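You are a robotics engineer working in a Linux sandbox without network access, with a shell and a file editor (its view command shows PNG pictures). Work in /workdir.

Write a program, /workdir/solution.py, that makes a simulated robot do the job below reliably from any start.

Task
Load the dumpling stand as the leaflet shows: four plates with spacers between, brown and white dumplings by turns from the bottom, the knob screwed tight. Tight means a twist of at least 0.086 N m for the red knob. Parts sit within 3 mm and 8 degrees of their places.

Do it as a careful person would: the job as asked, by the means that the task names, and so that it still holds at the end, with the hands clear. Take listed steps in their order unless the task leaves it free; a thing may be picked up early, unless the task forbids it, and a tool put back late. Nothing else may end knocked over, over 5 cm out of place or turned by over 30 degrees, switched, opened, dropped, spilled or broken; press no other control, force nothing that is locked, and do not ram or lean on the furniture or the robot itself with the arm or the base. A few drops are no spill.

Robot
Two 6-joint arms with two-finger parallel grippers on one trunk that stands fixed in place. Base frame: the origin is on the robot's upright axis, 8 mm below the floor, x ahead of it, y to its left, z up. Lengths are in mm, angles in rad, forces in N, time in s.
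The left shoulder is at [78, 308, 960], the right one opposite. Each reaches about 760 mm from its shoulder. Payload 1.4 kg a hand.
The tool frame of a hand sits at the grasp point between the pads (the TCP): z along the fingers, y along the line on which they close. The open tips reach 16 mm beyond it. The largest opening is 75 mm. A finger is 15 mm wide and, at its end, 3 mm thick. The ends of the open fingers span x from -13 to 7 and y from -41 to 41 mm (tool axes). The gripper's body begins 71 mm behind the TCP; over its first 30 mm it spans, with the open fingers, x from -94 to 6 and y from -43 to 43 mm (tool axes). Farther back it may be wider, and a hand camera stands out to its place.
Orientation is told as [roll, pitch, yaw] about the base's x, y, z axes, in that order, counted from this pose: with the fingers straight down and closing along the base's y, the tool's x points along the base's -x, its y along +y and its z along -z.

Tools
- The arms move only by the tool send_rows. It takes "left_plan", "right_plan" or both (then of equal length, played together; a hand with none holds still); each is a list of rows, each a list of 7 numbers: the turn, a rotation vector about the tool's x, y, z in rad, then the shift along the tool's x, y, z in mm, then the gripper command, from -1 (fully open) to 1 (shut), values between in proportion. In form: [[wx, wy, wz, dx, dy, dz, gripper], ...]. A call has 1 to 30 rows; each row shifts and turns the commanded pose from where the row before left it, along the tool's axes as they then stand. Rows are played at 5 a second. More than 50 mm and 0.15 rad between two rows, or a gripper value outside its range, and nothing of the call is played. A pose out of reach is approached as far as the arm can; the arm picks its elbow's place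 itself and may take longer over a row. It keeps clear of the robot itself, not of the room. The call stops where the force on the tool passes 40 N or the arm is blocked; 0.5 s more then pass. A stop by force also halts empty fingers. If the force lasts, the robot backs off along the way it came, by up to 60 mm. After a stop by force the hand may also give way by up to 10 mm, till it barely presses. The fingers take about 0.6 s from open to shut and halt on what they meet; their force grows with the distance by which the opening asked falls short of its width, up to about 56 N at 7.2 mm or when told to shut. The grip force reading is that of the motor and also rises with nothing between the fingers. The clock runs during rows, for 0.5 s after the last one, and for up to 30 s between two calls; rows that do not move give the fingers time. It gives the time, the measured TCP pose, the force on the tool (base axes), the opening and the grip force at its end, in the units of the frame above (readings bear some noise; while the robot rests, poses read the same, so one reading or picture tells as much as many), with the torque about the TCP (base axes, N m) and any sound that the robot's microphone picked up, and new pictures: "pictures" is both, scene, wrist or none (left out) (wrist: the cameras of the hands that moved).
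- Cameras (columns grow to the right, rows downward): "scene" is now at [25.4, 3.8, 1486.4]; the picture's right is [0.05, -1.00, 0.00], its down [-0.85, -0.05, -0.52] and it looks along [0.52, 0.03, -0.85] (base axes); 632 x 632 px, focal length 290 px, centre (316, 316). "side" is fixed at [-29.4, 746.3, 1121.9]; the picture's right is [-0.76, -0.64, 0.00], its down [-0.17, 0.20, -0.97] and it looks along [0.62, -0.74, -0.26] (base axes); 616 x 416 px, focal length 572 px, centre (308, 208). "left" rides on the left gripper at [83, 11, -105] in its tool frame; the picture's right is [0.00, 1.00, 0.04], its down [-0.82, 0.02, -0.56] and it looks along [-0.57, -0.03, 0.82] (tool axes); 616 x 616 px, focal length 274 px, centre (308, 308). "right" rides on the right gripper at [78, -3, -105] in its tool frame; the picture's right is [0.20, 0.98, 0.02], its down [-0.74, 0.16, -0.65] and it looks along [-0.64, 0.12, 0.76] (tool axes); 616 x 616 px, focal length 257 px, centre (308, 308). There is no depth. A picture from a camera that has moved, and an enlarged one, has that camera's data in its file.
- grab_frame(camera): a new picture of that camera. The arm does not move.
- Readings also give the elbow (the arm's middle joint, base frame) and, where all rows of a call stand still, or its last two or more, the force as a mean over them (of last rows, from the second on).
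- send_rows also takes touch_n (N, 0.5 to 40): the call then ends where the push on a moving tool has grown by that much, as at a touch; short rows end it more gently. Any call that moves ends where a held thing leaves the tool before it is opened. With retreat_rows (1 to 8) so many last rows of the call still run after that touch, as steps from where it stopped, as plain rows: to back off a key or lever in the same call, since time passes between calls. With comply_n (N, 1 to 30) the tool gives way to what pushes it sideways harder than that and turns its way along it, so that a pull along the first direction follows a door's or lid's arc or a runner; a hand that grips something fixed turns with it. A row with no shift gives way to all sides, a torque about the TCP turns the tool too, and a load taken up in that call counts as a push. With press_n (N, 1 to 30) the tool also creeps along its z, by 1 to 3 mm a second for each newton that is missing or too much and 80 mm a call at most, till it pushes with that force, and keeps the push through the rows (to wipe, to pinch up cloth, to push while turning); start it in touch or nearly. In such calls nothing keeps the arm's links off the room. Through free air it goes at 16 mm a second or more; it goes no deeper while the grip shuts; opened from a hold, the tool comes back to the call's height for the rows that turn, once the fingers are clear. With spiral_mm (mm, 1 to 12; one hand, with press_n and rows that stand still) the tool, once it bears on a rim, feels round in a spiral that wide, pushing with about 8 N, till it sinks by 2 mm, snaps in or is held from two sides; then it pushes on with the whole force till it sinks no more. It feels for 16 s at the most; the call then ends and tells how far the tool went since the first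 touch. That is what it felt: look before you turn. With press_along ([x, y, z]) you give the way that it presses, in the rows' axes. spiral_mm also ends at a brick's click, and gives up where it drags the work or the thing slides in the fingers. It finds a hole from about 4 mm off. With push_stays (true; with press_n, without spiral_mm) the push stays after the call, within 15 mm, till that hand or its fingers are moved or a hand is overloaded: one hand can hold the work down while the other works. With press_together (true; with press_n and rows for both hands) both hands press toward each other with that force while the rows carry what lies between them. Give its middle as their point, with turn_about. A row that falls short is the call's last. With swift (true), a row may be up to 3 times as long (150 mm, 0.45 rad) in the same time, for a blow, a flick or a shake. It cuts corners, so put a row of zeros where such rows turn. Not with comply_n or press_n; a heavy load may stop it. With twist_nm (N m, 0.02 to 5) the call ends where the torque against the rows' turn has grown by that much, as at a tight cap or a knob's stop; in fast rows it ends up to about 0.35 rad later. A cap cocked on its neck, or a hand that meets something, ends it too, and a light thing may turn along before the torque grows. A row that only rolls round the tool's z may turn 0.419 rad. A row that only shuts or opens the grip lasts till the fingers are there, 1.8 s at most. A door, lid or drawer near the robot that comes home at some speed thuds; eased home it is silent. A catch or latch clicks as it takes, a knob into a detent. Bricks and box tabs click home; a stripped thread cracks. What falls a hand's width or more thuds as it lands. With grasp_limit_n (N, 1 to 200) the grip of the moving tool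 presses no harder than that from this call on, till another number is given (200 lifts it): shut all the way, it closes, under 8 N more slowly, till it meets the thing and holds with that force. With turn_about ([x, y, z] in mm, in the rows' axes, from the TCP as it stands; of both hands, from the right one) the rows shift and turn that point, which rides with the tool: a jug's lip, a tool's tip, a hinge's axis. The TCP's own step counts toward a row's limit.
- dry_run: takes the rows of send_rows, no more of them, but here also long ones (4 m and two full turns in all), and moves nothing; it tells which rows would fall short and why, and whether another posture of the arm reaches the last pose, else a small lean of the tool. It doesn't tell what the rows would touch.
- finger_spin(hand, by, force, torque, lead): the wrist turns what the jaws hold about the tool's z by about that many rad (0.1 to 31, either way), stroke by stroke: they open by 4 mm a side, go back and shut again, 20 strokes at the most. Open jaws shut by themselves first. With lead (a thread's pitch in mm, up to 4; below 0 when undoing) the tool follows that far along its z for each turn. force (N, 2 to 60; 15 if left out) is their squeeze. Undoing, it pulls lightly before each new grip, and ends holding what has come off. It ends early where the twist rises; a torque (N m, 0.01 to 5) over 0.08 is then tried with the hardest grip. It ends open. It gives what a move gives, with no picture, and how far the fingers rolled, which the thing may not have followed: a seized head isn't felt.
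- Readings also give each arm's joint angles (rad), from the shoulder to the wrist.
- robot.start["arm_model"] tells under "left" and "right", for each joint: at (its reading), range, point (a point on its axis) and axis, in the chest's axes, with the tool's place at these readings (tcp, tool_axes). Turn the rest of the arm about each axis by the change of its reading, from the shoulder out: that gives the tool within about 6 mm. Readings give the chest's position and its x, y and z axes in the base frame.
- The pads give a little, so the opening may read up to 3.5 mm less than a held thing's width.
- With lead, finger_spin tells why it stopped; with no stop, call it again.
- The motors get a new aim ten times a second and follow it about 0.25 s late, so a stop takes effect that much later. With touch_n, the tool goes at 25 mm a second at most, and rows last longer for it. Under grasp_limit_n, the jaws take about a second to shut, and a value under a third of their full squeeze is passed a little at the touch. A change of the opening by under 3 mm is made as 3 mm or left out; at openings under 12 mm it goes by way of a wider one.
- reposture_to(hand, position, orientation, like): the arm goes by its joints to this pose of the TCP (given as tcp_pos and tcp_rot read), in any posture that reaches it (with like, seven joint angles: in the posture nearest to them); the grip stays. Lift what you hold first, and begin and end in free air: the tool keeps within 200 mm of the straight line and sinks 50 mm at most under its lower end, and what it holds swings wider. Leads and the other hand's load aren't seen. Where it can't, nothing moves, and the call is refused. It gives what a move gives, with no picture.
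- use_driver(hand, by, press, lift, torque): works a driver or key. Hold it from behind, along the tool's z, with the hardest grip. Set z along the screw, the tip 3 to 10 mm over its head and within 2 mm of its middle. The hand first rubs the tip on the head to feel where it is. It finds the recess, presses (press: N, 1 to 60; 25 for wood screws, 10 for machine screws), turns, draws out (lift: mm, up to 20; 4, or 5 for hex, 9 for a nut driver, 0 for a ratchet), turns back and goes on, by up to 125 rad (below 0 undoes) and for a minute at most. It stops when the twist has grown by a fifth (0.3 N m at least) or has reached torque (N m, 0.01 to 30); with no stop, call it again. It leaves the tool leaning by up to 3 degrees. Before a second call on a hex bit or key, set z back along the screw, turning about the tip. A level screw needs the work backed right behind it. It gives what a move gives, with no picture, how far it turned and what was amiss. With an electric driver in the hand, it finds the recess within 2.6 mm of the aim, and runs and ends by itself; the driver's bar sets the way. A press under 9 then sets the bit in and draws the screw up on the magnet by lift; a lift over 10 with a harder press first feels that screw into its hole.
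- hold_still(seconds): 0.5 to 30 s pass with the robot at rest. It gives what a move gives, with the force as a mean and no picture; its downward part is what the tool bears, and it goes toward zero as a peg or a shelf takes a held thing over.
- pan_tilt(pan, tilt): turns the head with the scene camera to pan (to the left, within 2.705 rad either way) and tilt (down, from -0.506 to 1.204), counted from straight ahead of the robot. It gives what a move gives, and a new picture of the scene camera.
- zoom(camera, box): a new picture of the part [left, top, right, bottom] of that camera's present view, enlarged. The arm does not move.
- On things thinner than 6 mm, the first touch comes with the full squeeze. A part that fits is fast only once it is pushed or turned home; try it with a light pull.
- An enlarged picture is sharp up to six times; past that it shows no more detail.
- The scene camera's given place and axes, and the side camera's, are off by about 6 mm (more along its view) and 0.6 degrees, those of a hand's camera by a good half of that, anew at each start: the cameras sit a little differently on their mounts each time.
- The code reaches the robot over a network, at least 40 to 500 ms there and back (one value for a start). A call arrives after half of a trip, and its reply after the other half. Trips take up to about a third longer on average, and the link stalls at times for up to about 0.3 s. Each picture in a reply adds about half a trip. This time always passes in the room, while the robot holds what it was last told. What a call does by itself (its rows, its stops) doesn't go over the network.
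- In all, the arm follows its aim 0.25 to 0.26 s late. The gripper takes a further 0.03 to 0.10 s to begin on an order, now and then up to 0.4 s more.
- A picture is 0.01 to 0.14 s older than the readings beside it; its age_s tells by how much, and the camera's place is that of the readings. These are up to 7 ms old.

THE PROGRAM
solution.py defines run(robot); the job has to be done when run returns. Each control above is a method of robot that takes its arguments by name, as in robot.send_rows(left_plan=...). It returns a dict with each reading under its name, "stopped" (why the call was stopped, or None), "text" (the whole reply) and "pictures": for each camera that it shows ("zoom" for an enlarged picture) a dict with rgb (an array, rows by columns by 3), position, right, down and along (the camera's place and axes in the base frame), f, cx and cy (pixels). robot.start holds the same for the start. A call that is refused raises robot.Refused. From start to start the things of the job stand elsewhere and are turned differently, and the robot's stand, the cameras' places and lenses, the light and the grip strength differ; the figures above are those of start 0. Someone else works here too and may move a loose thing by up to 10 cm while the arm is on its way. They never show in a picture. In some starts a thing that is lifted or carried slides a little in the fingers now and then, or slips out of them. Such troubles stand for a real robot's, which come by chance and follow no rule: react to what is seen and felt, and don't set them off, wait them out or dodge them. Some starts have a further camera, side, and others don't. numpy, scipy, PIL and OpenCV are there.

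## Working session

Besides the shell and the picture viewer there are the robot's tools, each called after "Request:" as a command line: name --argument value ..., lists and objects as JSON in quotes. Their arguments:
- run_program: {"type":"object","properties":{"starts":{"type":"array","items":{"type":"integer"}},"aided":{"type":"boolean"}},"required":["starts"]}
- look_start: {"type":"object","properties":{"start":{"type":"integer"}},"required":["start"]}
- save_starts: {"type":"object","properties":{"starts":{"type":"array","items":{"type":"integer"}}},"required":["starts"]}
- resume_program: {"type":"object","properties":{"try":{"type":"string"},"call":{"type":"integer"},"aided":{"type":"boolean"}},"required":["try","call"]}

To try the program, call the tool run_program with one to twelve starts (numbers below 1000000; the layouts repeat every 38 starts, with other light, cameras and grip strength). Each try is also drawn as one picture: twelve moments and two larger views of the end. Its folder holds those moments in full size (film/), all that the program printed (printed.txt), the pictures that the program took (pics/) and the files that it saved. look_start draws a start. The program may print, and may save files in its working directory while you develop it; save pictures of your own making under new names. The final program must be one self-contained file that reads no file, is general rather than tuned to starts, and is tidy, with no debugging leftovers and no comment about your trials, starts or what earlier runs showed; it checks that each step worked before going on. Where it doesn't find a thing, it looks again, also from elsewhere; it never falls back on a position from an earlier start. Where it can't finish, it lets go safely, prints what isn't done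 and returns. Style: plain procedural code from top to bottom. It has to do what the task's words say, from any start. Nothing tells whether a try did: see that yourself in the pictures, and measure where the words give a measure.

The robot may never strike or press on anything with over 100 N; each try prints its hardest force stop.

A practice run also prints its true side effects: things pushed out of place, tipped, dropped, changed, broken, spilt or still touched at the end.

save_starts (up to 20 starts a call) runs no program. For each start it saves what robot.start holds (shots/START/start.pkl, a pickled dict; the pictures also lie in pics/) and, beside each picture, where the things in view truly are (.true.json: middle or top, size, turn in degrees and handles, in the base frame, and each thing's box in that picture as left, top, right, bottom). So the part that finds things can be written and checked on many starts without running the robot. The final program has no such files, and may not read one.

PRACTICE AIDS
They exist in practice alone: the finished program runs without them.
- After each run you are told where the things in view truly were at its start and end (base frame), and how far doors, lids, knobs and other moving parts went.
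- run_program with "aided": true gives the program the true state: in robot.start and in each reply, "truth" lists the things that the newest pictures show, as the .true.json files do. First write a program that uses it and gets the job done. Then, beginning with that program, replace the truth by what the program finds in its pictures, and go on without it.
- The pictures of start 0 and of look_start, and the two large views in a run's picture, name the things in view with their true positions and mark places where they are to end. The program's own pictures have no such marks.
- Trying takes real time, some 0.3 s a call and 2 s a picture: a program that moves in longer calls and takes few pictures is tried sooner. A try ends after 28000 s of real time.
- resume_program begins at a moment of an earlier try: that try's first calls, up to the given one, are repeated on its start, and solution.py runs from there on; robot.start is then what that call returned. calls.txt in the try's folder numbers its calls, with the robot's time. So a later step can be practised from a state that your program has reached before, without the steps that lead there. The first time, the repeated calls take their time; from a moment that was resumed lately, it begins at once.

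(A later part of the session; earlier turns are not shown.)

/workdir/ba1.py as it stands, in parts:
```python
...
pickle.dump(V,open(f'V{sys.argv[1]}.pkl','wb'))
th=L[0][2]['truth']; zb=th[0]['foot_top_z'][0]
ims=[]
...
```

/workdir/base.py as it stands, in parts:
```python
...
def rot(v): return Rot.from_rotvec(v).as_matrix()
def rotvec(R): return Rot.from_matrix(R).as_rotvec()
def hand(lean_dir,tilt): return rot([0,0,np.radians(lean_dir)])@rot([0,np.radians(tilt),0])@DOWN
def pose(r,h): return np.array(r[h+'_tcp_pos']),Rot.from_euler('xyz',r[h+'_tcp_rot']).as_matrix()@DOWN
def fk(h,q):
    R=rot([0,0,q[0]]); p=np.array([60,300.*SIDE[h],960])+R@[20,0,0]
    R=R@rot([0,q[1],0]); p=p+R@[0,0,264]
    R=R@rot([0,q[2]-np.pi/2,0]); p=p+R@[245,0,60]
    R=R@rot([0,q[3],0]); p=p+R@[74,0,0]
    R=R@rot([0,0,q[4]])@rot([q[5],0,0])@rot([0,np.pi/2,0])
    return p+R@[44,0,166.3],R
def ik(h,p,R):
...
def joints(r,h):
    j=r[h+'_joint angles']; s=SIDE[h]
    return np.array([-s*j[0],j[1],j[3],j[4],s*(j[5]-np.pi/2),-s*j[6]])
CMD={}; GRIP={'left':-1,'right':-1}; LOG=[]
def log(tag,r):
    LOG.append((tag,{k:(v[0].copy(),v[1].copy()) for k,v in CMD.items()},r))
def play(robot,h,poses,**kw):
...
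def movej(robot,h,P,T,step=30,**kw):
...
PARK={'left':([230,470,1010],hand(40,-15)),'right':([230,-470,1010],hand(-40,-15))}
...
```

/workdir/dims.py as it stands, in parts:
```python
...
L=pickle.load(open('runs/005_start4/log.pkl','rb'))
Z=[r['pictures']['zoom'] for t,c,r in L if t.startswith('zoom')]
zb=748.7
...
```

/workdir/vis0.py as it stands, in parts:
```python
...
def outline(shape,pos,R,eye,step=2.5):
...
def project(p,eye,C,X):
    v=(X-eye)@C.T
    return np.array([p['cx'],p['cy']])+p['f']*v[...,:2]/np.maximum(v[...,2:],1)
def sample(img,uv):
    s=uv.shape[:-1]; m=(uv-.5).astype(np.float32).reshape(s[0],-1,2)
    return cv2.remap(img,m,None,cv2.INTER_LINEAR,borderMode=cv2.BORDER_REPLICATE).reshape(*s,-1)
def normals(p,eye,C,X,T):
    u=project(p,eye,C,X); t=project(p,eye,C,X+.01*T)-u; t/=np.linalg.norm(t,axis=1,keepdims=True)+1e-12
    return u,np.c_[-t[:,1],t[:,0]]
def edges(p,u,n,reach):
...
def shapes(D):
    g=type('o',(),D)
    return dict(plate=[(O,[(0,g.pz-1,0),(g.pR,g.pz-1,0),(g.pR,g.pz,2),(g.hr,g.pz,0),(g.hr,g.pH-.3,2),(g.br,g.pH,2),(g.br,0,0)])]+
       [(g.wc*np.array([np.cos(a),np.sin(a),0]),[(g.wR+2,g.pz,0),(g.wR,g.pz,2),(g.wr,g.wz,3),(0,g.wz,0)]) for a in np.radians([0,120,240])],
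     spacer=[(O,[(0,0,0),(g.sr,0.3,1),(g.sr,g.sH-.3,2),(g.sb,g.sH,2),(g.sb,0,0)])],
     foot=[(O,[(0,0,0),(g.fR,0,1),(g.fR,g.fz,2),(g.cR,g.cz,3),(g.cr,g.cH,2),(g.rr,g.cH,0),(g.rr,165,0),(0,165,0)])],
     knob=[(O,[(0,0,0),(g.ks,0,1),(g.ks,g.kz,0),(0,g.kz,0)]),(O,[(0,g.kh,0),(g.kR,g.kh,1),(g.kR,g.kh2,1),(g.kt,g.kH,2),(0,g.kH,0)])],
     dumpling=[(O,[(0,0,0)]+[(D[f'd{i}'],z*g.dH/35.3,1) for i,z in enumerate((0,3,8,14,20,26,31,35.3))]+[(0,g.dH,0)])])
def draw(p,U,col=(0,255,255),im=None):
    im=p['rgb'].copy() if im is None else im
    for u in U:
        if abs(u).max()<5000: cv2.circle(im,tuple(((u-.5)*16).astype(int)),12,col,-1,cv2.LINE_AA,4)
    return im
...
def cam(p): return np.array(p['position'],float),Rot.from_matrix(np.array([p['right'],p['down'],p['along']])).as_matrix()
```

View /workdir/pics/m.png

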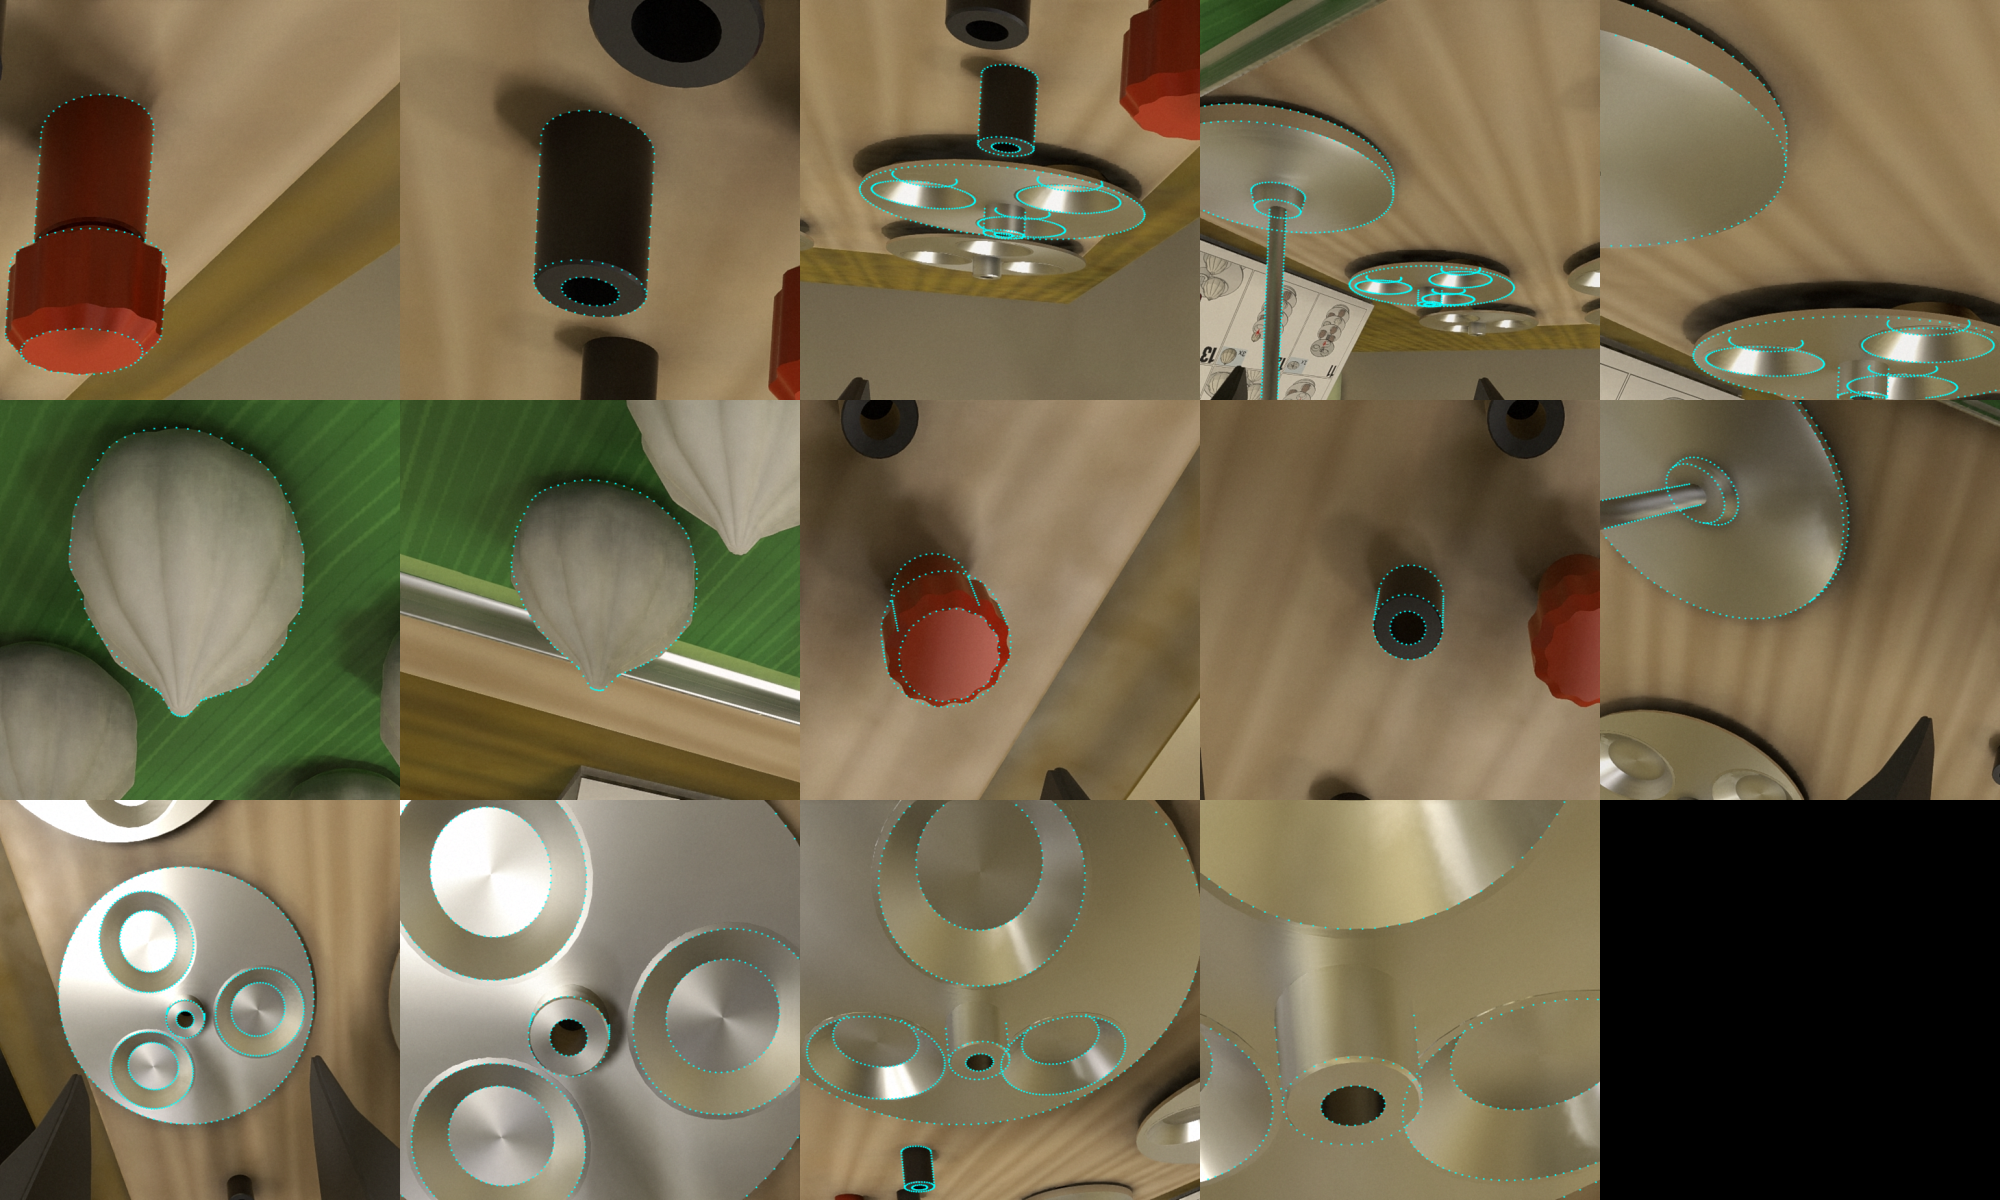

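```bash
cd /workdir; cat >> vis0.py <<'EOF'
DN=dict(pR=69,pz=11,hr=9,pH=24,br=4.6,wc=40,wR=24,wr=15,wz=2.8,sr=9,sH=22,sb=4.6,fR=56.5,fz=6.3,cR=13,cz=8.5,cr=11.1,cH=15.6,rr=4,ks=11,kz=23,kR=15.5,kh=26,kh2=38.7,kt=12.2,kH=42.2,
  d0=13,d1=16.1,d2=17.8,d3=18,d4=15.5,d5=10.5,d6=4.4,d7=1.4,dH=36.6)
KIND={'stand foot':'foot','steamer plate':'plate','brown dumpling':'dumpling','white dumpling':'dumpling','black spacer':'spacer'}
def finger_mask(p,r,h):
    P,R=pose(r,h); e,C=cam(p); m=np.zeros(p['rgb'].shape[:2],np.uint8); g=r[h+'_finger_gap']/2
    for pts in [[(x,s*(g+y),z) for x,z,t in[(8,19,4),(-7,19,4),(8,-45,27),(8,-65,27),(-94,-45,27)] for y in(-3,t+3)] for s in(1,-1)]+[[(x,y,z) for x in(8,-94) for y in(-55,55) for z in(-52,-130)]]:
        u=project(p,e,C,P+np.array(pts)@R.T); cv2.fillConvexPoly(m,cv2.convexHull(u.astype(np.int32)),1)
    return m
EOF
cat > cal1.py <<'EOF'
from vis0 import *
import sys
st=sys.argv[1]
L=pickle.load(open(f'runs/004_start{st}/log.pkl','rb'))
th=L[0][2]['truth']; s=th[0]['size'][2]/195; zb=np.mean([th[0]['centre'][2]-97.5*s,th[0]['foot_top_z'][0],th[1]['centre'][2]-12*s,th[5]['centre'][2]-11*s])
S=shapes({k:v*s for k,v in DN.items()})
OB=[(S[KIND[t['name']]],np.array([*t['centre'][:2],zb+4*s*('dump' in t['name'])]),rot([0,0,np.radians(t['yaw']+30)]),.3 if 'dump' in t['name'] else 1) for t in th]
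out=[];ims=[]
for tag,cmd,r in L:
    if tag not in SIDE and tag!='zoom': continue
    p=r['pictures'][tag]; e0,C0=cam(p); n0=p['rgb'].shape[0]
    mask=finger_mask(p,r,tag) if tag in SIDE else np.zeros((n0,n0),np.uint8)
    def pts(e,step):
        o=[outline(sh,pos,R,e,step) for sh,pos,R,w in OB]
        return np.vstack([a[0] for a in o]),np.vstack([a[1] for a in o]),np.concatenate([np.full(len(a[0]),b[3]) for a,b in zip(o,OB)])
    X,T,W=pts(e0,5); X,T=X[::2],T[::2]; u,n=normals(p,e0,C0,X,T)
    best=np.zeros(3)
    for sig,stp,N in((3,.0125,8),(1.5,.005,3)):
        img=cv2.GaussianBlur(p['rgb'].astype(np.float32),(0,0),1)
        gx=cv2.Sobel(img,cv2.CV_32F,1,0)/8; gy=cv2.Sobel(img,cv2.CV_32F,0,1)/8
        a=(gx*gx).sum(2);b=(gx*gy).sum(2);c=(gy*gy).sum(2); F=np.dstack([a-c,2*b])/(a+c+50)[...,None]; F[mask>0]=0
        F=cv2.GaussianBlur(F,(0,0),sig); F[[0,-1]]=0;F[:,[0,-1]]=0
        k=np.arange(-N,N+1)*stp; G=best+np.stack(np.meshgrid(k,k,k),-1).reshape(-1,3)
        v=np.einsum('gij,nj->ngi',C0@Rot.from_rotvec(-G).as_matrix(),X-e0); uv=np.array([p['cx'],p['cy']])+p['f']*v[...,:2]/np.maximum(v[...,2:],1)
        v=sample(F,np.clip(uv,-5,700)); sc=(v[...,0]*(n[:,0]**2-n[:,1]**2)[:,None]+v[...,1]*(2*n[:,0]*n[:,1])[:,None]).sum(0); best=G[sc.argmax()]
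    x=np.r_[0,0,0,best*100]
    for reach in(12,8,8,6,6,4,4,3,3,2,2):
        e,C=e0+x[:3],C0@rot(-x[3:]/100); X,T,W=pts(e,3); u,n=normals(p,e,C,X,T)
        ok=(u.min(1)>3)&(u.max(1)<n0-3)&((X-e)@C[2]>30); ok[ok]=mask[u[ok,1].astype(int),u[ok,0].astype(int)]==0
        if ok.sum()<30: break
        u,n,X,W=u[ok],n[ok],X[ok],W[ok]; d,g=edges(p,u,n,reach); um=u+d[:,None]*n; W=W*(g>4)
        def res(x):
            r=((project(p,e0+x[:3],C0@rot(-x[3:]/100),X)-um)*n).sum(1)/(reach/4)
            return np.r_[W*np.sign(r)*np.sqrt(np.log1p(r*r)),x/[8,8,8,5,5,5]]
        o=least_squares(res,x,max_nfev=6); x=o.x
    else:
        q=np.mean((abs(d)<.8)&(g>4)); sd=np.sqrt(np.diag(np.linalg.inv(o.jac.T@o.jac)))
        if len(sys.argv)>2: print(tag,len(u),round(q,2),x,sd[:3].max().round(2))
        out.append(dict(tag=tag,r={k:v for k,v in r.items() if k!='pictures'},cmd=cmd,e0=e0,C0=C0,x=x,H=o.jac.T@o.jac,q=q,n=len(u))); ims.append(draw(p,u))
pickle.dump(out,open(f'C{st}.pkl','wb'))
EOF
python3 cal1.py 4 v & python3 cal1.py 0; wait; python3 cal1.py 8 & python3 cal1.py 13; wait
```

```text
zoom 483 0.66 [ 1.79 -2.82 -2.12 -1.29 -0.25 -0.  ] 2.86
zoom 1113 0.75 [ 3.17 -3.32  3.24 -1.04  0.19 -0.21] 0.39
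zoom 1342 0.78 [-0.04 -3.24 -0.43 -1.01 -0.33 -0.25] 0.36
left 102 0.23 [ 23.44  -3.5   -3.23  -1.31  -4.47 -10.96] 4.11
left 1275 0.69 [-4.26  2.59  0.38  5.5  -0.21  0.44] 0.19
left 949 0.78 [-8.41  1.22 -1.89  6.24 -1.14 -3.04] 0.21
left 869 0.8 [ 5.89  0.31  5.39  5.67 -4.41 -1.28] 0.48
left 1206 0.83 [  7.25 -10.4   10.76   4.93  -2.18  -5.34] 0.29
left 709 0.84 [ 8.91 -3.54 10.    4.73 -0.25 -5.2 ] 0.83
left 1421 0.81 [ 7.52 -6.7  10.68  5.27 -2.51 -4.54] 0.35
left 406 0.76 [-8.37 -2.66  0.97  6.33  1.   -2.13] 0.82
left 390 0.84 [-7.44 -1.53  1.32  4.92  1.65 -4.17] 1.05
left 1977 0.79 [ 1.28  3.11  5.2   5.93 -2.66 -3.24] 0.28
left 1608 0.76 [ 3.09  4.52  6.51  5.8  -0.19 -3.06] 0.27
left 1614 0.76 [-5.82  2.71 -2.15  6.31 -2.68 -3.04] 0.18
left 1609 0.8 [ 4.13  3.48  6.76  5.53 -0.32 -3.84] 0.33
left 991 0.72 [ 6.46  0.81  5.08  5.98 -3.92 -1.86] 0.43
left 1299 0.81 [-7.83 -0.25 -1.54  6.28 -1.4  -3.64] 0.28
left 1327 0.71 [ 7.96 -2.24  8.38  5.52 -3.18 -4.01] 0.21
left 1077 0.75 [-4.17  4.53 -1.31  6.27 -3.11 -0.91] 0.42
left 826 0.8 [-6.03  0.76  3.15  5.28  1.27 -3.29] 0.45
left 1746 0.79 [ 1.69  3.32  3.84  6.05 -3.11 -1.82] 0.32
left 319 0.86 [-5.98 -4.03 -0.68  4.38  1.96 -4.02] 1.08
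left 545 0.74 [-7.72 -0.26 -1.07  6.99 -0.41 -0.47] 0.55
left 801 0.78 [-9.31 -0.24 -0.84  6.48 -0.69 -3.02] 0.25
right 1507 0.69 [-2.11 -4.43  3.78 -1.    0.29 -1.39] 0.6
right 1713 0.68 [-5.27 -0.76  3.47 -0.25  0.02 -1.8 ] 0.32
right 1240 0.75 [-6.13 -1.78  1.33 -0.6  -0.01 -2.15] 0.26
right 1473 0.81 [-5.43 -1.17  3.84 -1.33 -0.48 -2.13] 0.31
right 266 0.67 [ 0.01  4.18  3.09  1.02 -1.89 -0.68] 2.35
right 1200 0.73 [-7.19 -1.17  1.08 -0.04  0.04 -1.96] 0.29
right 982 0.61 [-3.75 -1.48  1.09 -0.27 -0.57 -1.24] 0.67
right 1963 0.69 [-5.39  0.39  2.89  0.15 -0.43 -1.94] 0.3
right 958 0.7 [-4.43  1.75  0.84  0.75 -1.99 -1.52] 0.38
right 470 0.81 [ 0.75  3.92 -0.38  0.35 -3.99 -0.43] 0.86
right 874 0.7 [-6.26  1.41 -1.16  0.94 -2.52 -0.56] 0.3
right 489 0.69 [ 3.34  2.16  4.83 -1.49  1.22 -1.15] 0.92
right 853 0.58 [ 0.63  4.02  4.58 -0.08 -0.08 -2.07] 0.28
right 395 0.72 [-1.97  5.97  2.77  0.24 -0.35 -1.2 ] 1.64
right 1331 0.68 [-7.83  0.04  2.07  0.83 -0.29 -1.85] 0.29
right 1316 0.63 [-2.99  2.57  2.53  0.3  -0.72 -1.3 ] 0.2
right 694 0.76 [-5.73  3.9  -1.78  0.82 -2.96 -0.97] 0.72
right 484 0.71 [-3.82  6.72 -0.52 -0.28 -2.01 -1.43] 1.0
right 429 0.6 [-5.69  1.17  1.32  0.11 -2.11 -0.31] 2.09
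right 2077 0.75 [-4.46  2.82  1.44  0.45 -0.91 -1.73] 0.18
right 1692 0.69 [-4.78 -1.41  5.67 -1.11  0.12 -1.3 ] 0.44
right 1560 0.69 [-7.45 -0.06  1.17  0.5  -0.21 -1.88] 0.25
```

```bash
cd /workdir; cat > cal2.py <<'EOF'
from vis0 import *
import sys
def chain(h,q):
    R=np.eye(3); p=np.array([60,300.*SIDE[h],960]); A=[];P=[]
    for ax,a,d in zip((2,1,1,1,2,0),q-[0,0,np.pi/2,0,0,0],([20,0,0],[0,0,264],[245,0,60],[74,0,0],[0,0,0],[166.3,0,-44])):
        A.append(R[:,ax]);P.append(p); R=R@rot(np.eye(3)[ax]*a); p=p+R@d
    return p,R@rot([0,np.pi/2,0]),np.array(A),np.array(P)
def grav(h,q):
    p,R,A,P=chain(h,q); t=np.zeros(6)
    for j,m,c in((1,1.3,(P[1]+P[2])/2),(2,.95,(P[2]+P[3])/2),(3,.46,P[4]*.9+.1*P[3]+55*A[4]),(4,.37,P[4]),(5,.6,p+R@[-44,0,-85])):
        t[:j+1]+=(np.cross(c-P[:j+1],[0,0,-9.81e-3*m])*A[:j+1]).sum(1)
    return t
GR=dict(off=(6,3),cam=(6,np.array([3,3,3,.5,.5,.5])),comp=(6,np.array([.01,.2,.2,1,1,1])),back=(6,.5),gsign=(6,.5),base=(6,np.array([10,10,10,1,1,1])),tool=(6,np.array([10,10,10,3,3,3])),gain=(6,1))
def run(st,h,use,v=False):
    C=[c for c in pickle.load(open(f'C{st}.pkl','rb')) if c['tag']==h and c['q']>.5 and c['n']>600]
    for c in C:
        c['q_']=q=ik(h,*pose(c['r'],h))[0]; c['g']=grav(h,q); c['s']=np.tanh((ik(h,*c['cmd'][h])[0]-q)/.003)
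        P,R=pose(c['r'],h); c['ce']=R.T@(c['e0']-P); c['cC']=c['C0']@R
        c['W']=np.linalg.cholesky(np.linalg.inv(np.linalg.inv(c['H'])+np.diag([.3,.3,.3,.1,.1,.1])**2)).T
    def res(x,raw=False):
        X={k:np.zeros(6) for k in GR}
        for i,k in enumerate(use): X[k]=x[6*i:6*i+6]*GR[k][1]
        o=[]
        for c in C:
            P,R=fk(h,c['q_']+(X['off']+X['comp']*c['g']+X['back']*c['s']+X['gsign']*np.tanh(c['g']/.05)+X['gain']*(c['q_']-[0,0,1.5,0,0,0]))/100)
            P=P+R@X['tool'][:3]; R=R@rot(X['tool'][3:]/100)
            B=rot(X['base'][3:]/100); b=np.array([60,300.*SIDE[h],900]); P=b+B@(P-b)+X['base'][:3]; R=B@R
            e=P+R@(c['ce']+X['cam'][:3]); Cm=c['cC']@rot(X['cam'][3:]/100)@R.T
            d=np.r_[e-c['e0'],-100*rotvec(c['C0'].T@Cm)]-c['x']; o.append(d if raw else c['W']@d)
        return (np.array(o),X) if raw else np.r_[np.concatenate(o),x]
    o=least_squares(res,np.zeros(6*len(use)),loss='soft_l1'); d,X=res(o.x,True)
    print(st,h,len(C),'+'.join(use),round(o.cost,1),np.sqrt((d**2).mean(0)))
    if v: print('    ',' '.join(f'{k} {X[k]}' for k in use))
if __name__=='__main__':
  for use in(['off','cam'],['off','cam','comp'],['off','cam','back'],['off','cam','base'],['off','cam','tool'],['off','cam','comp','back'],['off','cam','comp','back','gsign'],['off','cam','comp','back','base'],['off','cam','comp','back','tool'],['off','cam','comp','back','gain']):
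    for st,h in((4,'left'),(8,'right')): run(st,h,use)
  for st in(0,4,8,13):
    for h in SIDE: run(st,h,['off','cam','comp','back','gsign'],True)
EOF
python3 cal2.py
```

```text
4 left 17 off+cam 200.6 [1.3  1.34 0.83 0.68 0.23 0.39]
8 right 7 off+cam 156.1 [2.71 2.77 2.17 0.29 0.9  0.46]
4 left 17 off+cam+comp 189.0 [1.38 1.2  0.87 0.59 0.22 0.37]
8 right 7 off+cam+comp 135.3 [1.9  2.53 0.74 0.48 0.65 0.48]
4 left 17 off+cam+back 141.4 [1.12 1.16 0.91 0.66 0.22 0.16]
8 right 7 off+cam+back 125.2 [2.13 2.42 1.89 0.58 0.41 0.46]
4 left 17 off+cam+base 119.8 [0.83 0.82 0.99 0.3  0.27 0.37]
8 right 7 off+cam+base 42.9 [0.91 0.36 0.45 0.08 0.31 0.35]
4 left 17 off+cam+tool 198.8 [1.29 1.34 0.83 0.68 0.23 0.39]
8 right 7 off+cam+tool 152.8 [2.68 2.74 2.18 0.3  0.92 0.45]
4 left 17 off+cam+comp+back 132.2 [1.12 1.13 0.9  0.59 0.2  0.16]
8 right 7 off+cam+comp+back 118.6 [1.66 2.18 1.24 0.6  0.45 0.5 ]
4 left 17 off+cam+comp+back+gsign 130.7 [1.11 1.13 0.9  0.56 0.22 0.17]
8 right 7 off+cam+comp+back+gsign 107.3 [1.72 2.3  1.21 0.44 0.46 0.45]
4 left 17 off+cam+comp+back+base 51.5 [0.73 0.68 0.7  0.15 0.27 0.12]
8 right 7 off+cam+comp+back+base 20.4 [0.58 0.2  0.32 0.15 0.1  0.11]
4 left 17 off+cam+comp+back+tool 130.6 [1.12 1.13 0.9  0.59 0.2  0.16]
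8 right 7 off+cam+comp+back+tool 112.7 [1.56 2.15 1.28 0.64 0.44 0.53]
4 left 17 off+cam+comp+back+gain 125.1 [1.11 1.03 0.95 0.58 0.2  0.16]
8 right 7 off+cam+comp+back+gain 79.2 [1.7  1.47 0.93 0.15 0.17 0.35]
0 left 17 off+cam+comp+back+gsign 141.9 [0.65 1.27 0.9  0.67 0.32 0.31]
     off [-1.25 -2.13 -0.14 -0.56  3.84 -4.8 ] cam [-1.23  2.75 -1.48  0.11 -0.08  0.15] comp [0.   0.17 0.07 0.76 0.48 0.  ] back [-0.22  0.01  0.16  0.12  0.12 -0.02] gsign [-0.   -0.05 -0.   -0.02  0.02  0.  ]
0 right 15 off+cam+comp+back+gsign 132.2 [1.33 1.76 1.07 0.39 0.43 0.21]
     off [-1.48  3.46 -3.54  2.69  1.43 -3.15] cam [-0.39  2.86 -5.46 -0.37  0.01  0.13] comp [-0.   -0.06  0.22  0.11 -0.7   0.  ] back [-0.37 -0.07 -0.02 -0.15 -0.15 -0.06] gsign [ 0.    0.06 -0.06  0.06  0.33  0.  ]
4 left 17 off+cam+comp+back+gsign 130.7 [1.11 1.13 0.9  0.56 0.22 0.17]
     off [-2.6  -0.65 -3.54 -0.3   5.77  2.59] cam [ 2.16  3.23 -4.2   0.15  0.17  0.02] comp [-0.    0.11  0.75 -0.3  -0.27  0.  ] back [-0.37  0.02  0.02 -0.05  0.1  -0.33] gsign [-0.   -0.02 -0.06  0.    0.23  0.  ]
4 right 16 off+cam+comp+back+gsign 144.8 [1.52 1.23 1.88 0.53 0.56 0.32]
     off [ 0.46 -2.58 -0.7  -0.78 -1.28  1.91] cam [ 1.45  0.22 -2.91 -0.06 -0.22 -0.03] comp [ 0.    0.22  0.28  0.56  0.31 -0.  ] back [-0.08 -0.06  0.01  0.06 -0.14  0.08] gsign [ 0.   -0.05 -0.02 -0.02  0.16  0.  ]
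8 left 18 off+cam+comp+back+gsign 124.2 [1.58 1.26 1.79 0.46 0.47 0.23]
     off [ 0.84 -1.99  1.02 -1.67 -2.6   0.67] cam [ 2.32  2.97 -2.2   0.01  0.07  0.06] comp [ 0.    0.19  0.01  0.57 -0.49  0.  ] back [-0.14 -0.08 -0.15 -0.02  0.1  -0.06] gsign [ 0.   -0.05  0.03 -0.04  0.28  0.  ]
8 right 7 off+cam+comp+back+gsign 107.3 [1.72 2.3  1.21 0.44 0.46 0.45]
     off [-4.06  5.26 -6.59  5.68  4.22  0.46] cam [-5.78  0.97  4.63  2.73  0.42  0.02] comp [-0.   -0.17  0.75 -0.35 -3.13  0.  ] back [-0.1  -0.08  0.28 -0.71  0.12 -0.06] gsign [-0.    0.07 -0.08  0.07  1.11  0.  ]
13 left 15 off+cam+comp+back+gsign 207.5 [1.85 2.04 1.14 0.58 0.42 0.46]
     off [-2.1   5.22 -7.66  3.57  4.53  8.03] cam [-4.22 -2.9  -3.43  0.92 -0.31 -0.16] comp [ 0.   -0.16  0.67  0.26 -2.05 -0.  ] back [-0.76 -0.01  0.03  0.14  0.36 -0.21] gsign [-0.    0.07 -0.08  0.07  0.62  0.  ]
13 right 17 off+cam+comp+back+gsign 160.4 [1.7  0.65 1.04 0.48 0.53 0.25]
     off [ 1.58  0.35 -6.06  2.13 -3.74 -2.38] cam [-2.26  2.13  1.74 -0.32  0.24  0.1 ] comp [ 0.    0.09  0.86 -0.44 -0.46 -0.  ] back [-0.48 -0.12 -0.01 -0.12 -0.08  0.14] gsign [ 0.    0.01 -0.08  0.05  0.63  0.  ]
```

```bash
cd /workdir; cat > cal3.py <<'EOF'
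from cal2 import *
from scipy.optimize import minimize
# linear model + evidence maximisation of the group priors
def frames(h,q):
    R=np.eye(3); p=np.array([60,300.*SIDE[h],960]); F=[]
    for ax,a,d in zip((2,1,1,1,2,0),q-[0,0,np.pi/2,0,0,0],([20,0,0],[0,0,264],[245,0,60],[74,0,0],[0,0,0],[166.3,0,-44])):
        F.append((p-[0,0,60*(not F)],R,ax)); R=R@rot(np.eye(3)[ax]*a); p=p+R@d
    return F,p,R@rot([0,np.pi/2,0])
sets=[]
for st in(0,4,8,13):
  for h in SIDE:
    C=[c for c in pickle.load(open(f'C{st}.pkl','rb')) if c['tag']==h and c['q']>.5 and c['n']>500]
    off=np.zeros(6)
    for it in range(3):
      A=[];Y=[];N=[]
      for c in C:
        q=ik(h,*pose(c['r'],h))[0]; g=grav(h,q); lag=(ik(h,*c['cmd'][h])[0]-q); s=np.tanh(lag/.003)
        P,R=pose(c['r'],h); ce=R.T@(c['e0']-P); cC=c['C0']@R
        F,P,R=frames(h,q+off); e=P+R@ce; Cm=cC@R.T
        y=np.r_[c['e0']+c['x'][:3]-e,-100*rotvec(Cm.T@c['C0']@rot(-c['x'][3:]/100))]
        cols=[];names=[]
        def tw(a,p): return np.r_[np.cross(a,e-p)/100,a]
        for j,(p,Q,ax) in enumerate(F):
            t=tw(Q[:,ax],p)
            for nm,v in((f'off{j}',1),(f'comp{j}',g[j]),(f'back{j}',s[j]),(f'lag{j}',lag[j]*100),(f'gs{j}',np.tanh(g[j]/.05)*(j>2)),('gain',q[j]-1.5*(j==2)),('ecc',np.sin(q[j])),('ecc',np.cos(q[j]))): cols.append(t*v);names.append(nm)
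            for k in range(3):
                cols.append(np.r_[Q[:,k],0,0,0]);names.append('basep' if j==0 else 'linkp')
                if k!=ax: cols.append(tw(Q[:,k],p));names.append('baser' if j==0 else 'linkr')
        for k in range(3):
            cols+=[np.r_[R[:,k],0,0,0],tw(R[:,k],e)];names+=['camp','camr']
        A.append(np.array(cols).T);Y.append(y);N.append(np.linalg.inv(c['H']))
      from scipy.linalg import block_diag
      A=np.vstack(A);Y=np.concatenate(Y);N=block_diag(*N); oi=[names.index(f'off{j}') for j in range(6)]
      Y=Y+A[:,oi]@off*100
      pr=np.array([3 if 'off' in n or n in('camp','basep') else .3 for n in names])
      x=pr**2*(A.T@np.linalg.solve(A*pr**2@A.T+4*N,Y)); off=x[oi]/100
    sets.append((st,h,A,Y,N))
G=sorted(set(names)); gi=[G.index(n) for n in names]
def K(l,A,N):
    pr=np.exp(l)[gi]; return pr,A*pr**2@A.T+np.exp(2*l[-3])*N+np.diag(np.tile(np.repeat(np.exp(2*l[-2:]),3),len(N)//6))
def nll(l):
    t=0
    for st,h,A,Y,N in sets:
        k=K(l,A,N)[1]; t+=Y@np.linalg.solve(k,Y)+np.linalg.slogdet(k)[1]
    return t/2
o=minimize(nll,np.zeros(len(G)+3)-1,method='L-BFGS-B',bounds=[(-6,3)]*(len(G)+3))
print({g:round(float(v),2) for g,v in zip(G+['N','np','nr'],np.exp(o.x))})
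for st,h,A,Y,N in sets:
    pr,k=K(o.x,A,N); x=pr**2*(A.T@np.linalg.solve(k,Y)); d=(Y-A@x).reshape(-1,6)
    print(st,h,len(d),np.median(abs(d),0)*1.48)
    print('   ',*[f"{g} {x[[i for i,n in enumerate(names) if n.startswith(g)]]}" for g in('off','comp','back','basep','baser','camp')])
EOF
python3 cal3.py
```

```text
{'back0': 0.41, 'back1': 0.05, 'back2': 0.01, 'back3': 0.02, 'back4': 0.04, 'back5': 0.0, 'basep': 5.0, 'baser': 1.1, 'camp': 2.36, 'camr': 0.25, 'comp0': 0.37, 'comp1': 0.09, 'comp2': 0.0, 'comp3': 0.73, 'comp4': 0.88, 'comp5': 0.37, 'ecc': 0.01, 'gain': 0.04, 'gs0': 0.37, 'gs1': 0.37, 'gs2': 0.37, 'gs3': 2.78, 'gs4': 0.16, 'gs5': 0.37, 'lag0': 0.38, 'lag1': 0.0, 'lag2': 0.0, 'lag3': 0.0, 'lag4': 0.14, 'lag5': 0.05, 'linkp': 0.04, 'linkr': 0.12, 'off0': 1.03, 'off1': 0.86, 'off2': 0.21, 'off3': 0.21, 'off4': 3.96, 'off5': 4.09, 'N': 4.28, 'np': 0.01, 'nr': 0.09}
0 left 18 [0.46 1.   0.84 0.27 0.2  0.1 ]
    off [-0.96  0.88 -0.07 -0.    3.19 -4.71] comp [ 0.    0.08 -0.    0.65  1.18  0.  ] back [-0.57 -0.06  0.    0.01 -0.   -0.  ] basep [-0.73 -0.04  0.8 ] baser [ 0.38 -1.67] camp [-1.84  2.8  -2.17]
0 right 18 [2.17 1.58 1.6  0.41 0.67 0.25]
    off [-0.55 -0.04  0.04  0.02  1.22 -2.88] comp [ 0.    0.07  0.    0.75  0.77 -0.  ] back [-0.14 -0.07  0.   -0.03  0.01 -0.  ] basep [ 7.86 -0.06 -1.95] baser [ 0.51 -0.35] camp [ 0.11  2.27 -2.77]
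4 left 18 [0.46 0.63 0.68 0.2  0.24 0.12]
    off [-1.59  1.    0.18 -0.01  5.22  3.04] comp [ 0.    0.07  0.    0.62  0.88 -0.  ] back [-0.45 -0.06 -0.    0.   -0.01 -0.  ] basep [ 1.33 -3.82 -0.53] baser [ 0.17 -1.89] camp [ 2.65  3.63 -2.93]
4 right 16 [1.04 0.67 1.49 0.14 0.21 0.17]
    off [-0.02  0.46 -0.01 -0.01 -1.1   1.64] comp [0.   0.1  0.   0.93 0.03 0.  ] back [ 0.26 -0.04  0.   -0.01 -0.02  0.  ] basep [-2.04  0.28 -1.45] baser [ 0.55 -1.52] camp [ 0.53 -0.1  -3.19]
8 left 21 [0.61 0.45 0.76 0.16 0.18 0.11]
    off [ 0.86  0.82  0.16 -0.01 -3.16  0.54] comp [ 0.    0.06  0.    0.53  0.87 -0.  ] back [-0.47 -0.01 -0.   -0.02 -0.02 -0.  ] basep [-1.95  1.67 -0.43] baser [ 0.29 -1.46] camp [ 1.57  2.83 -1.15]
8 right 13 [1.61 0.91 0.81 0.22 0.3  0.13]
    off [-1.35 -0.6  -0.08  0.03  6.61  2.96] comp [ 0.    0.12 -0.    0.71  0.52 -0.  ] back [-0.39 -0.03  0.   -0.   -0.03  0.  ] basep [14.8  -7.91 -4.41] baser [-1.05 -0.08] camp [-3.07  2.74  3.45]
13 left 17 [0.8  0.59 0.7  0.21 0.27 0.11]
    off [-0.97  0.26 -0.04  0.02  4.07  8.67] comp [ 0.    0.08  0.    0.8   0.3  -0.  ] back [-0.39 -0.04  0.   -0.   -0.   -0.  ] basep [ 9.51 -7.95 -3.05] baser [ 0.35 -1.61] camp [-3.36 -1.5  -0.98]
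13 right 19 [0.85 0.69 1.35 0.23 0.32 0.1 ]
    off [ 0.94  1.19 -0.07  0.   -3.85 -2.62] comp [ 0.    0.07 -0.    0.61  0.58 -0.  ] back [-0.36 -0.04 -0.   -0.02 -0.02  0.  ] basep [ 2.62  4.35 -0.76] baser [ 0.42 -1.76] camp [-1.5   1.01  0.73]
```

```bash
cd /workdir; cat base.py > solution.py; cat >> solution.py <<'EOF'
def run(robot):
    s=robot.start; t=time.time()
    for h in SIDE: CMD[h]=pose(s,h)
    log('start',s)
    h='left'
    movej(robot,'right',*PARK['right'])
    movej(robot,h,[480,80,960],hand(-25,-50))
    q0=ik(h,*CMD[h])[0]
    seq=list(range(0,30,2))+list(range(30,-30,-2))+list(range(-30,20,2))
    sg=np.array([1,1,-1,1,1,1])
    for k in seq:
        r=play(robot,h,[fk(h,q0+k*1e-3*sg)]*2); log('ramp',r)
    rng=np.random.default_rng(0)
    for k in range(60):
        q=joints(r,h)+rng.choice([-1,1],6)*rng.uniform(.7,1.8,6)*np.array([5,12,12,11,7,7])*1e-3
        r=play(robot,h,[fk(h,q)]*2); log('step',r)
    for k in range(16):
        q=q0+rng.normal(size=6)*.01
        w=np.array([5,12,12,11,7,7])*1e-3*sg
        r=play(robot,h,[fk(h,q+w*a*(-1)**i) for i,a in enumerate([2,1.8,1.6,1.5,1.4,1.3,1.2,1.1,1,.9,.8,0]) for _ in range(1+k%2)]); log('dither',r)
    for k in [0,10,20,30,26,22,18,14,10,6,2,-2,-6,-10,-6,-2,2,6,10,14,18,-40,20]:
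        r=play(robot,h,[fk(h,q0+np.array([k*1e-3,0,0,0,0,0]))]*2,pictures='wrist'); log('back',r)
    pickle.dump(LOG,open('log.pkl','wb'))
EOF
cat > an.py <<'EOF'
from vis0 import *
import sys
L=pickle.load(open(sys.argv[1]+'/log.pkl','rb')); h='left'
def fine(r):
    q=joints(r,h); P,R=pose(r,h)
    return least_squares(lambda x:np.r_[(x-q)*1e3,(fk(h,x)[0]-P)*10,rotvec(fk(h,x)[1]@R.T)*1e3],q).x*1e3
D={}
for t,c,r in L[1:]: D.setdefault(t,[]).append((ik(h,*c[h])[0]*1e3,fine(r),r))
np.set_printoptions(precision=1,linewidth=250)
C=np.array([d[0] for d in D['ramp']]);Q=np.array([d[1] for d in D['ramp']])
for j in range(6): print('lag',j,' '.join(f'{x:.0f}' for x in (C-Q)[:,j]))
C=np.array([d[0] for d in D['step']]);Q=np.array([d[1] for d in D['step']])
for j in range(5):
    a=C[1:,j]-Q[:-1,j]; m=np.diff(Q[:,j]); o=np.argsort(a)[::2]; print('step',j,' '.join(f'{x:.0f}>{y:.1f}' for x,y in zip(a[o],m[o])))
E=np.array([d[0]-d[1] for d in D['dither']]); print(E[::2].mean(0),E[::2].std(0),E[1::2].mean(0),E[1::2].std(0))
sift=cv2.SIFT_create(); ref=None;o=[]
for c,q,r in D['back']:
    p=r['pictures'][h]; g=cv2.cvtColor(p['rgb'],cv2.COLOR_RGB2GRAY)
    if ref is None: ref=g;pts=cv2.goodFeaturesToTrack(g,200,.05,5,mask=1-finger_mask(p,r,h)); q0=q
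    n,ok,_=cv2.calcOpticalFlowPyrLK(ref,g,pts,None); o.append(f'{q[0]-q0[0]:.1f}:{np.median((n-pts)[:,0,0]):.2f}')
print(' '.join(o))
EOF
```

```text
(no output)
```

Request:
run_program --starts '[9]'

```text
start 9: the program crashed; ended at 173 s after 133 calls; force stops 0; side effects: none; picture: runs/006_start9/film.png
truly, at the start (base frame, mm): stand foot middle [538.0, -32.0, 841.0], turned -112.0 degrees; steamer plate middle [598.0, 114.0, 758.0], turned 76.0 degrees; brown dumpling middle [415.0, -216.0, 768.0], turned 82.0 degrees; brown dumpling middle [492.0, -206.0, 768.0], turned -39.0 degrees; brown dumpling middle [554.0, -221.0, 768.0], turned -141.0 degrees; black spacer middle [438.0, 16.0, 757.0], turned -146.0 degrees; steamer plate middle [598.0, 263.0, 758.0], turned -156.0 degrees; white dumpling middle [398.0, -326.0, 768.0], turned -59.0 degrees; white dumpling middle [466.0, -347.0, 768.0], turned -143.0 degrees; white dumpling middle [516.0, -356.0, 768.0], turned -175.0 degrees; black spacer middle [430.0, -52.0, 757.0], turned -152.0 degrees; steamer plate middle [435.0, 128.0, 758.0], turned 119.0 degrees; brown dumpling middle [399.0, -278.0, 768.0], turned 125.0 degrees; brown dumpling middle [476.0, -275.0, 768.0], turned -137.0 degrees; brown dumpling middle [546.0, -283.0, 768.0], turned -9.0 degrees; black spacer middle [427.0, -97.0, 757.0], turned -59.0 degrees
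truly, at the end (base frame, mm): stand foot middle [538.0, -32.0, 841.0], turned -112.0 degrees; steamer plate middle [598.0, 114.0, 758.0], turned 76.0 degrees; brown dumpling middle [415.0, -216.0, 768.0], turned 82.0 degrees; brown dumpling middle [492.0, -206.0, 768.0], turned -39.0 degrees; brown dumpling middle [554.0, -221.0, 768.0], turned -141.0 degrees; black spacer middle [438.0, 16.0, 757.0], turned -146.0 degrees; steamer plate middle [598.0, 263.0, 758.0], turned -156.0 degrees; white dumpling middle [398.0, -326.0, 768.0], turned -59.0 degrees; white dumpling middle [466.0, -347.0, 768.0], turned -143.0 degrees; white dumpling middle [516.0, -356.0, 768.0], turned -175.0 degrees; black spacer middle [430.0, -52.0, 757.0], turned -152.0 degrees; steamer plate middle [435.0, 128.0, 758.0], turned 119.0 degrees; brown dumpling middle [399.0, -278.0, 768.0], turned 125.0 degrees; brown dumpling middle [476.0, -275.0, 768.0], turned -137.0 degrees; brown dumpling middle [546.0, -283.0, 768.0], turned -9.0 degrees; black spacer middle [427.0, -97.0, 757.0], turned -59.0 degrees
Traceback (most recent call last):
  File "solution.py", line 86, in run
    r=play(robot,h,[fk(h,q+w*a*(-1)**i) for i,a in enumerate([2,1.8,1.6,1.5,1.4,1.3,1.2,1.1,1,.9,.8,0]) for _ in range(1+k%2)]); log('dither',r)
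  File "solution.py", line 44, in play
    r=robot.send_rows(**{h+'_plan':rows[i:i+30]},pictures=pics if i+30>=len(rows) else 'none',**kw)
Refused: row 1 steps farther than a row can; nothing moved
```

```bash
cd /workdir; python3 an.py runs/006_start9
```

```text
Traceback (most recent call last):
  File "/workdir/an.py", line 3, in <module>
    L=pickle.load(open(sys.argv[1]+'/log.pkl','rb')); h='left'
                  ~~~~^^^^^^^^^^^^^^^^^^^^^^^^^^^^^
FileNotFoundError: [Errno 2] No such file or directory: 'runs/006_start9/log.pkl'
```

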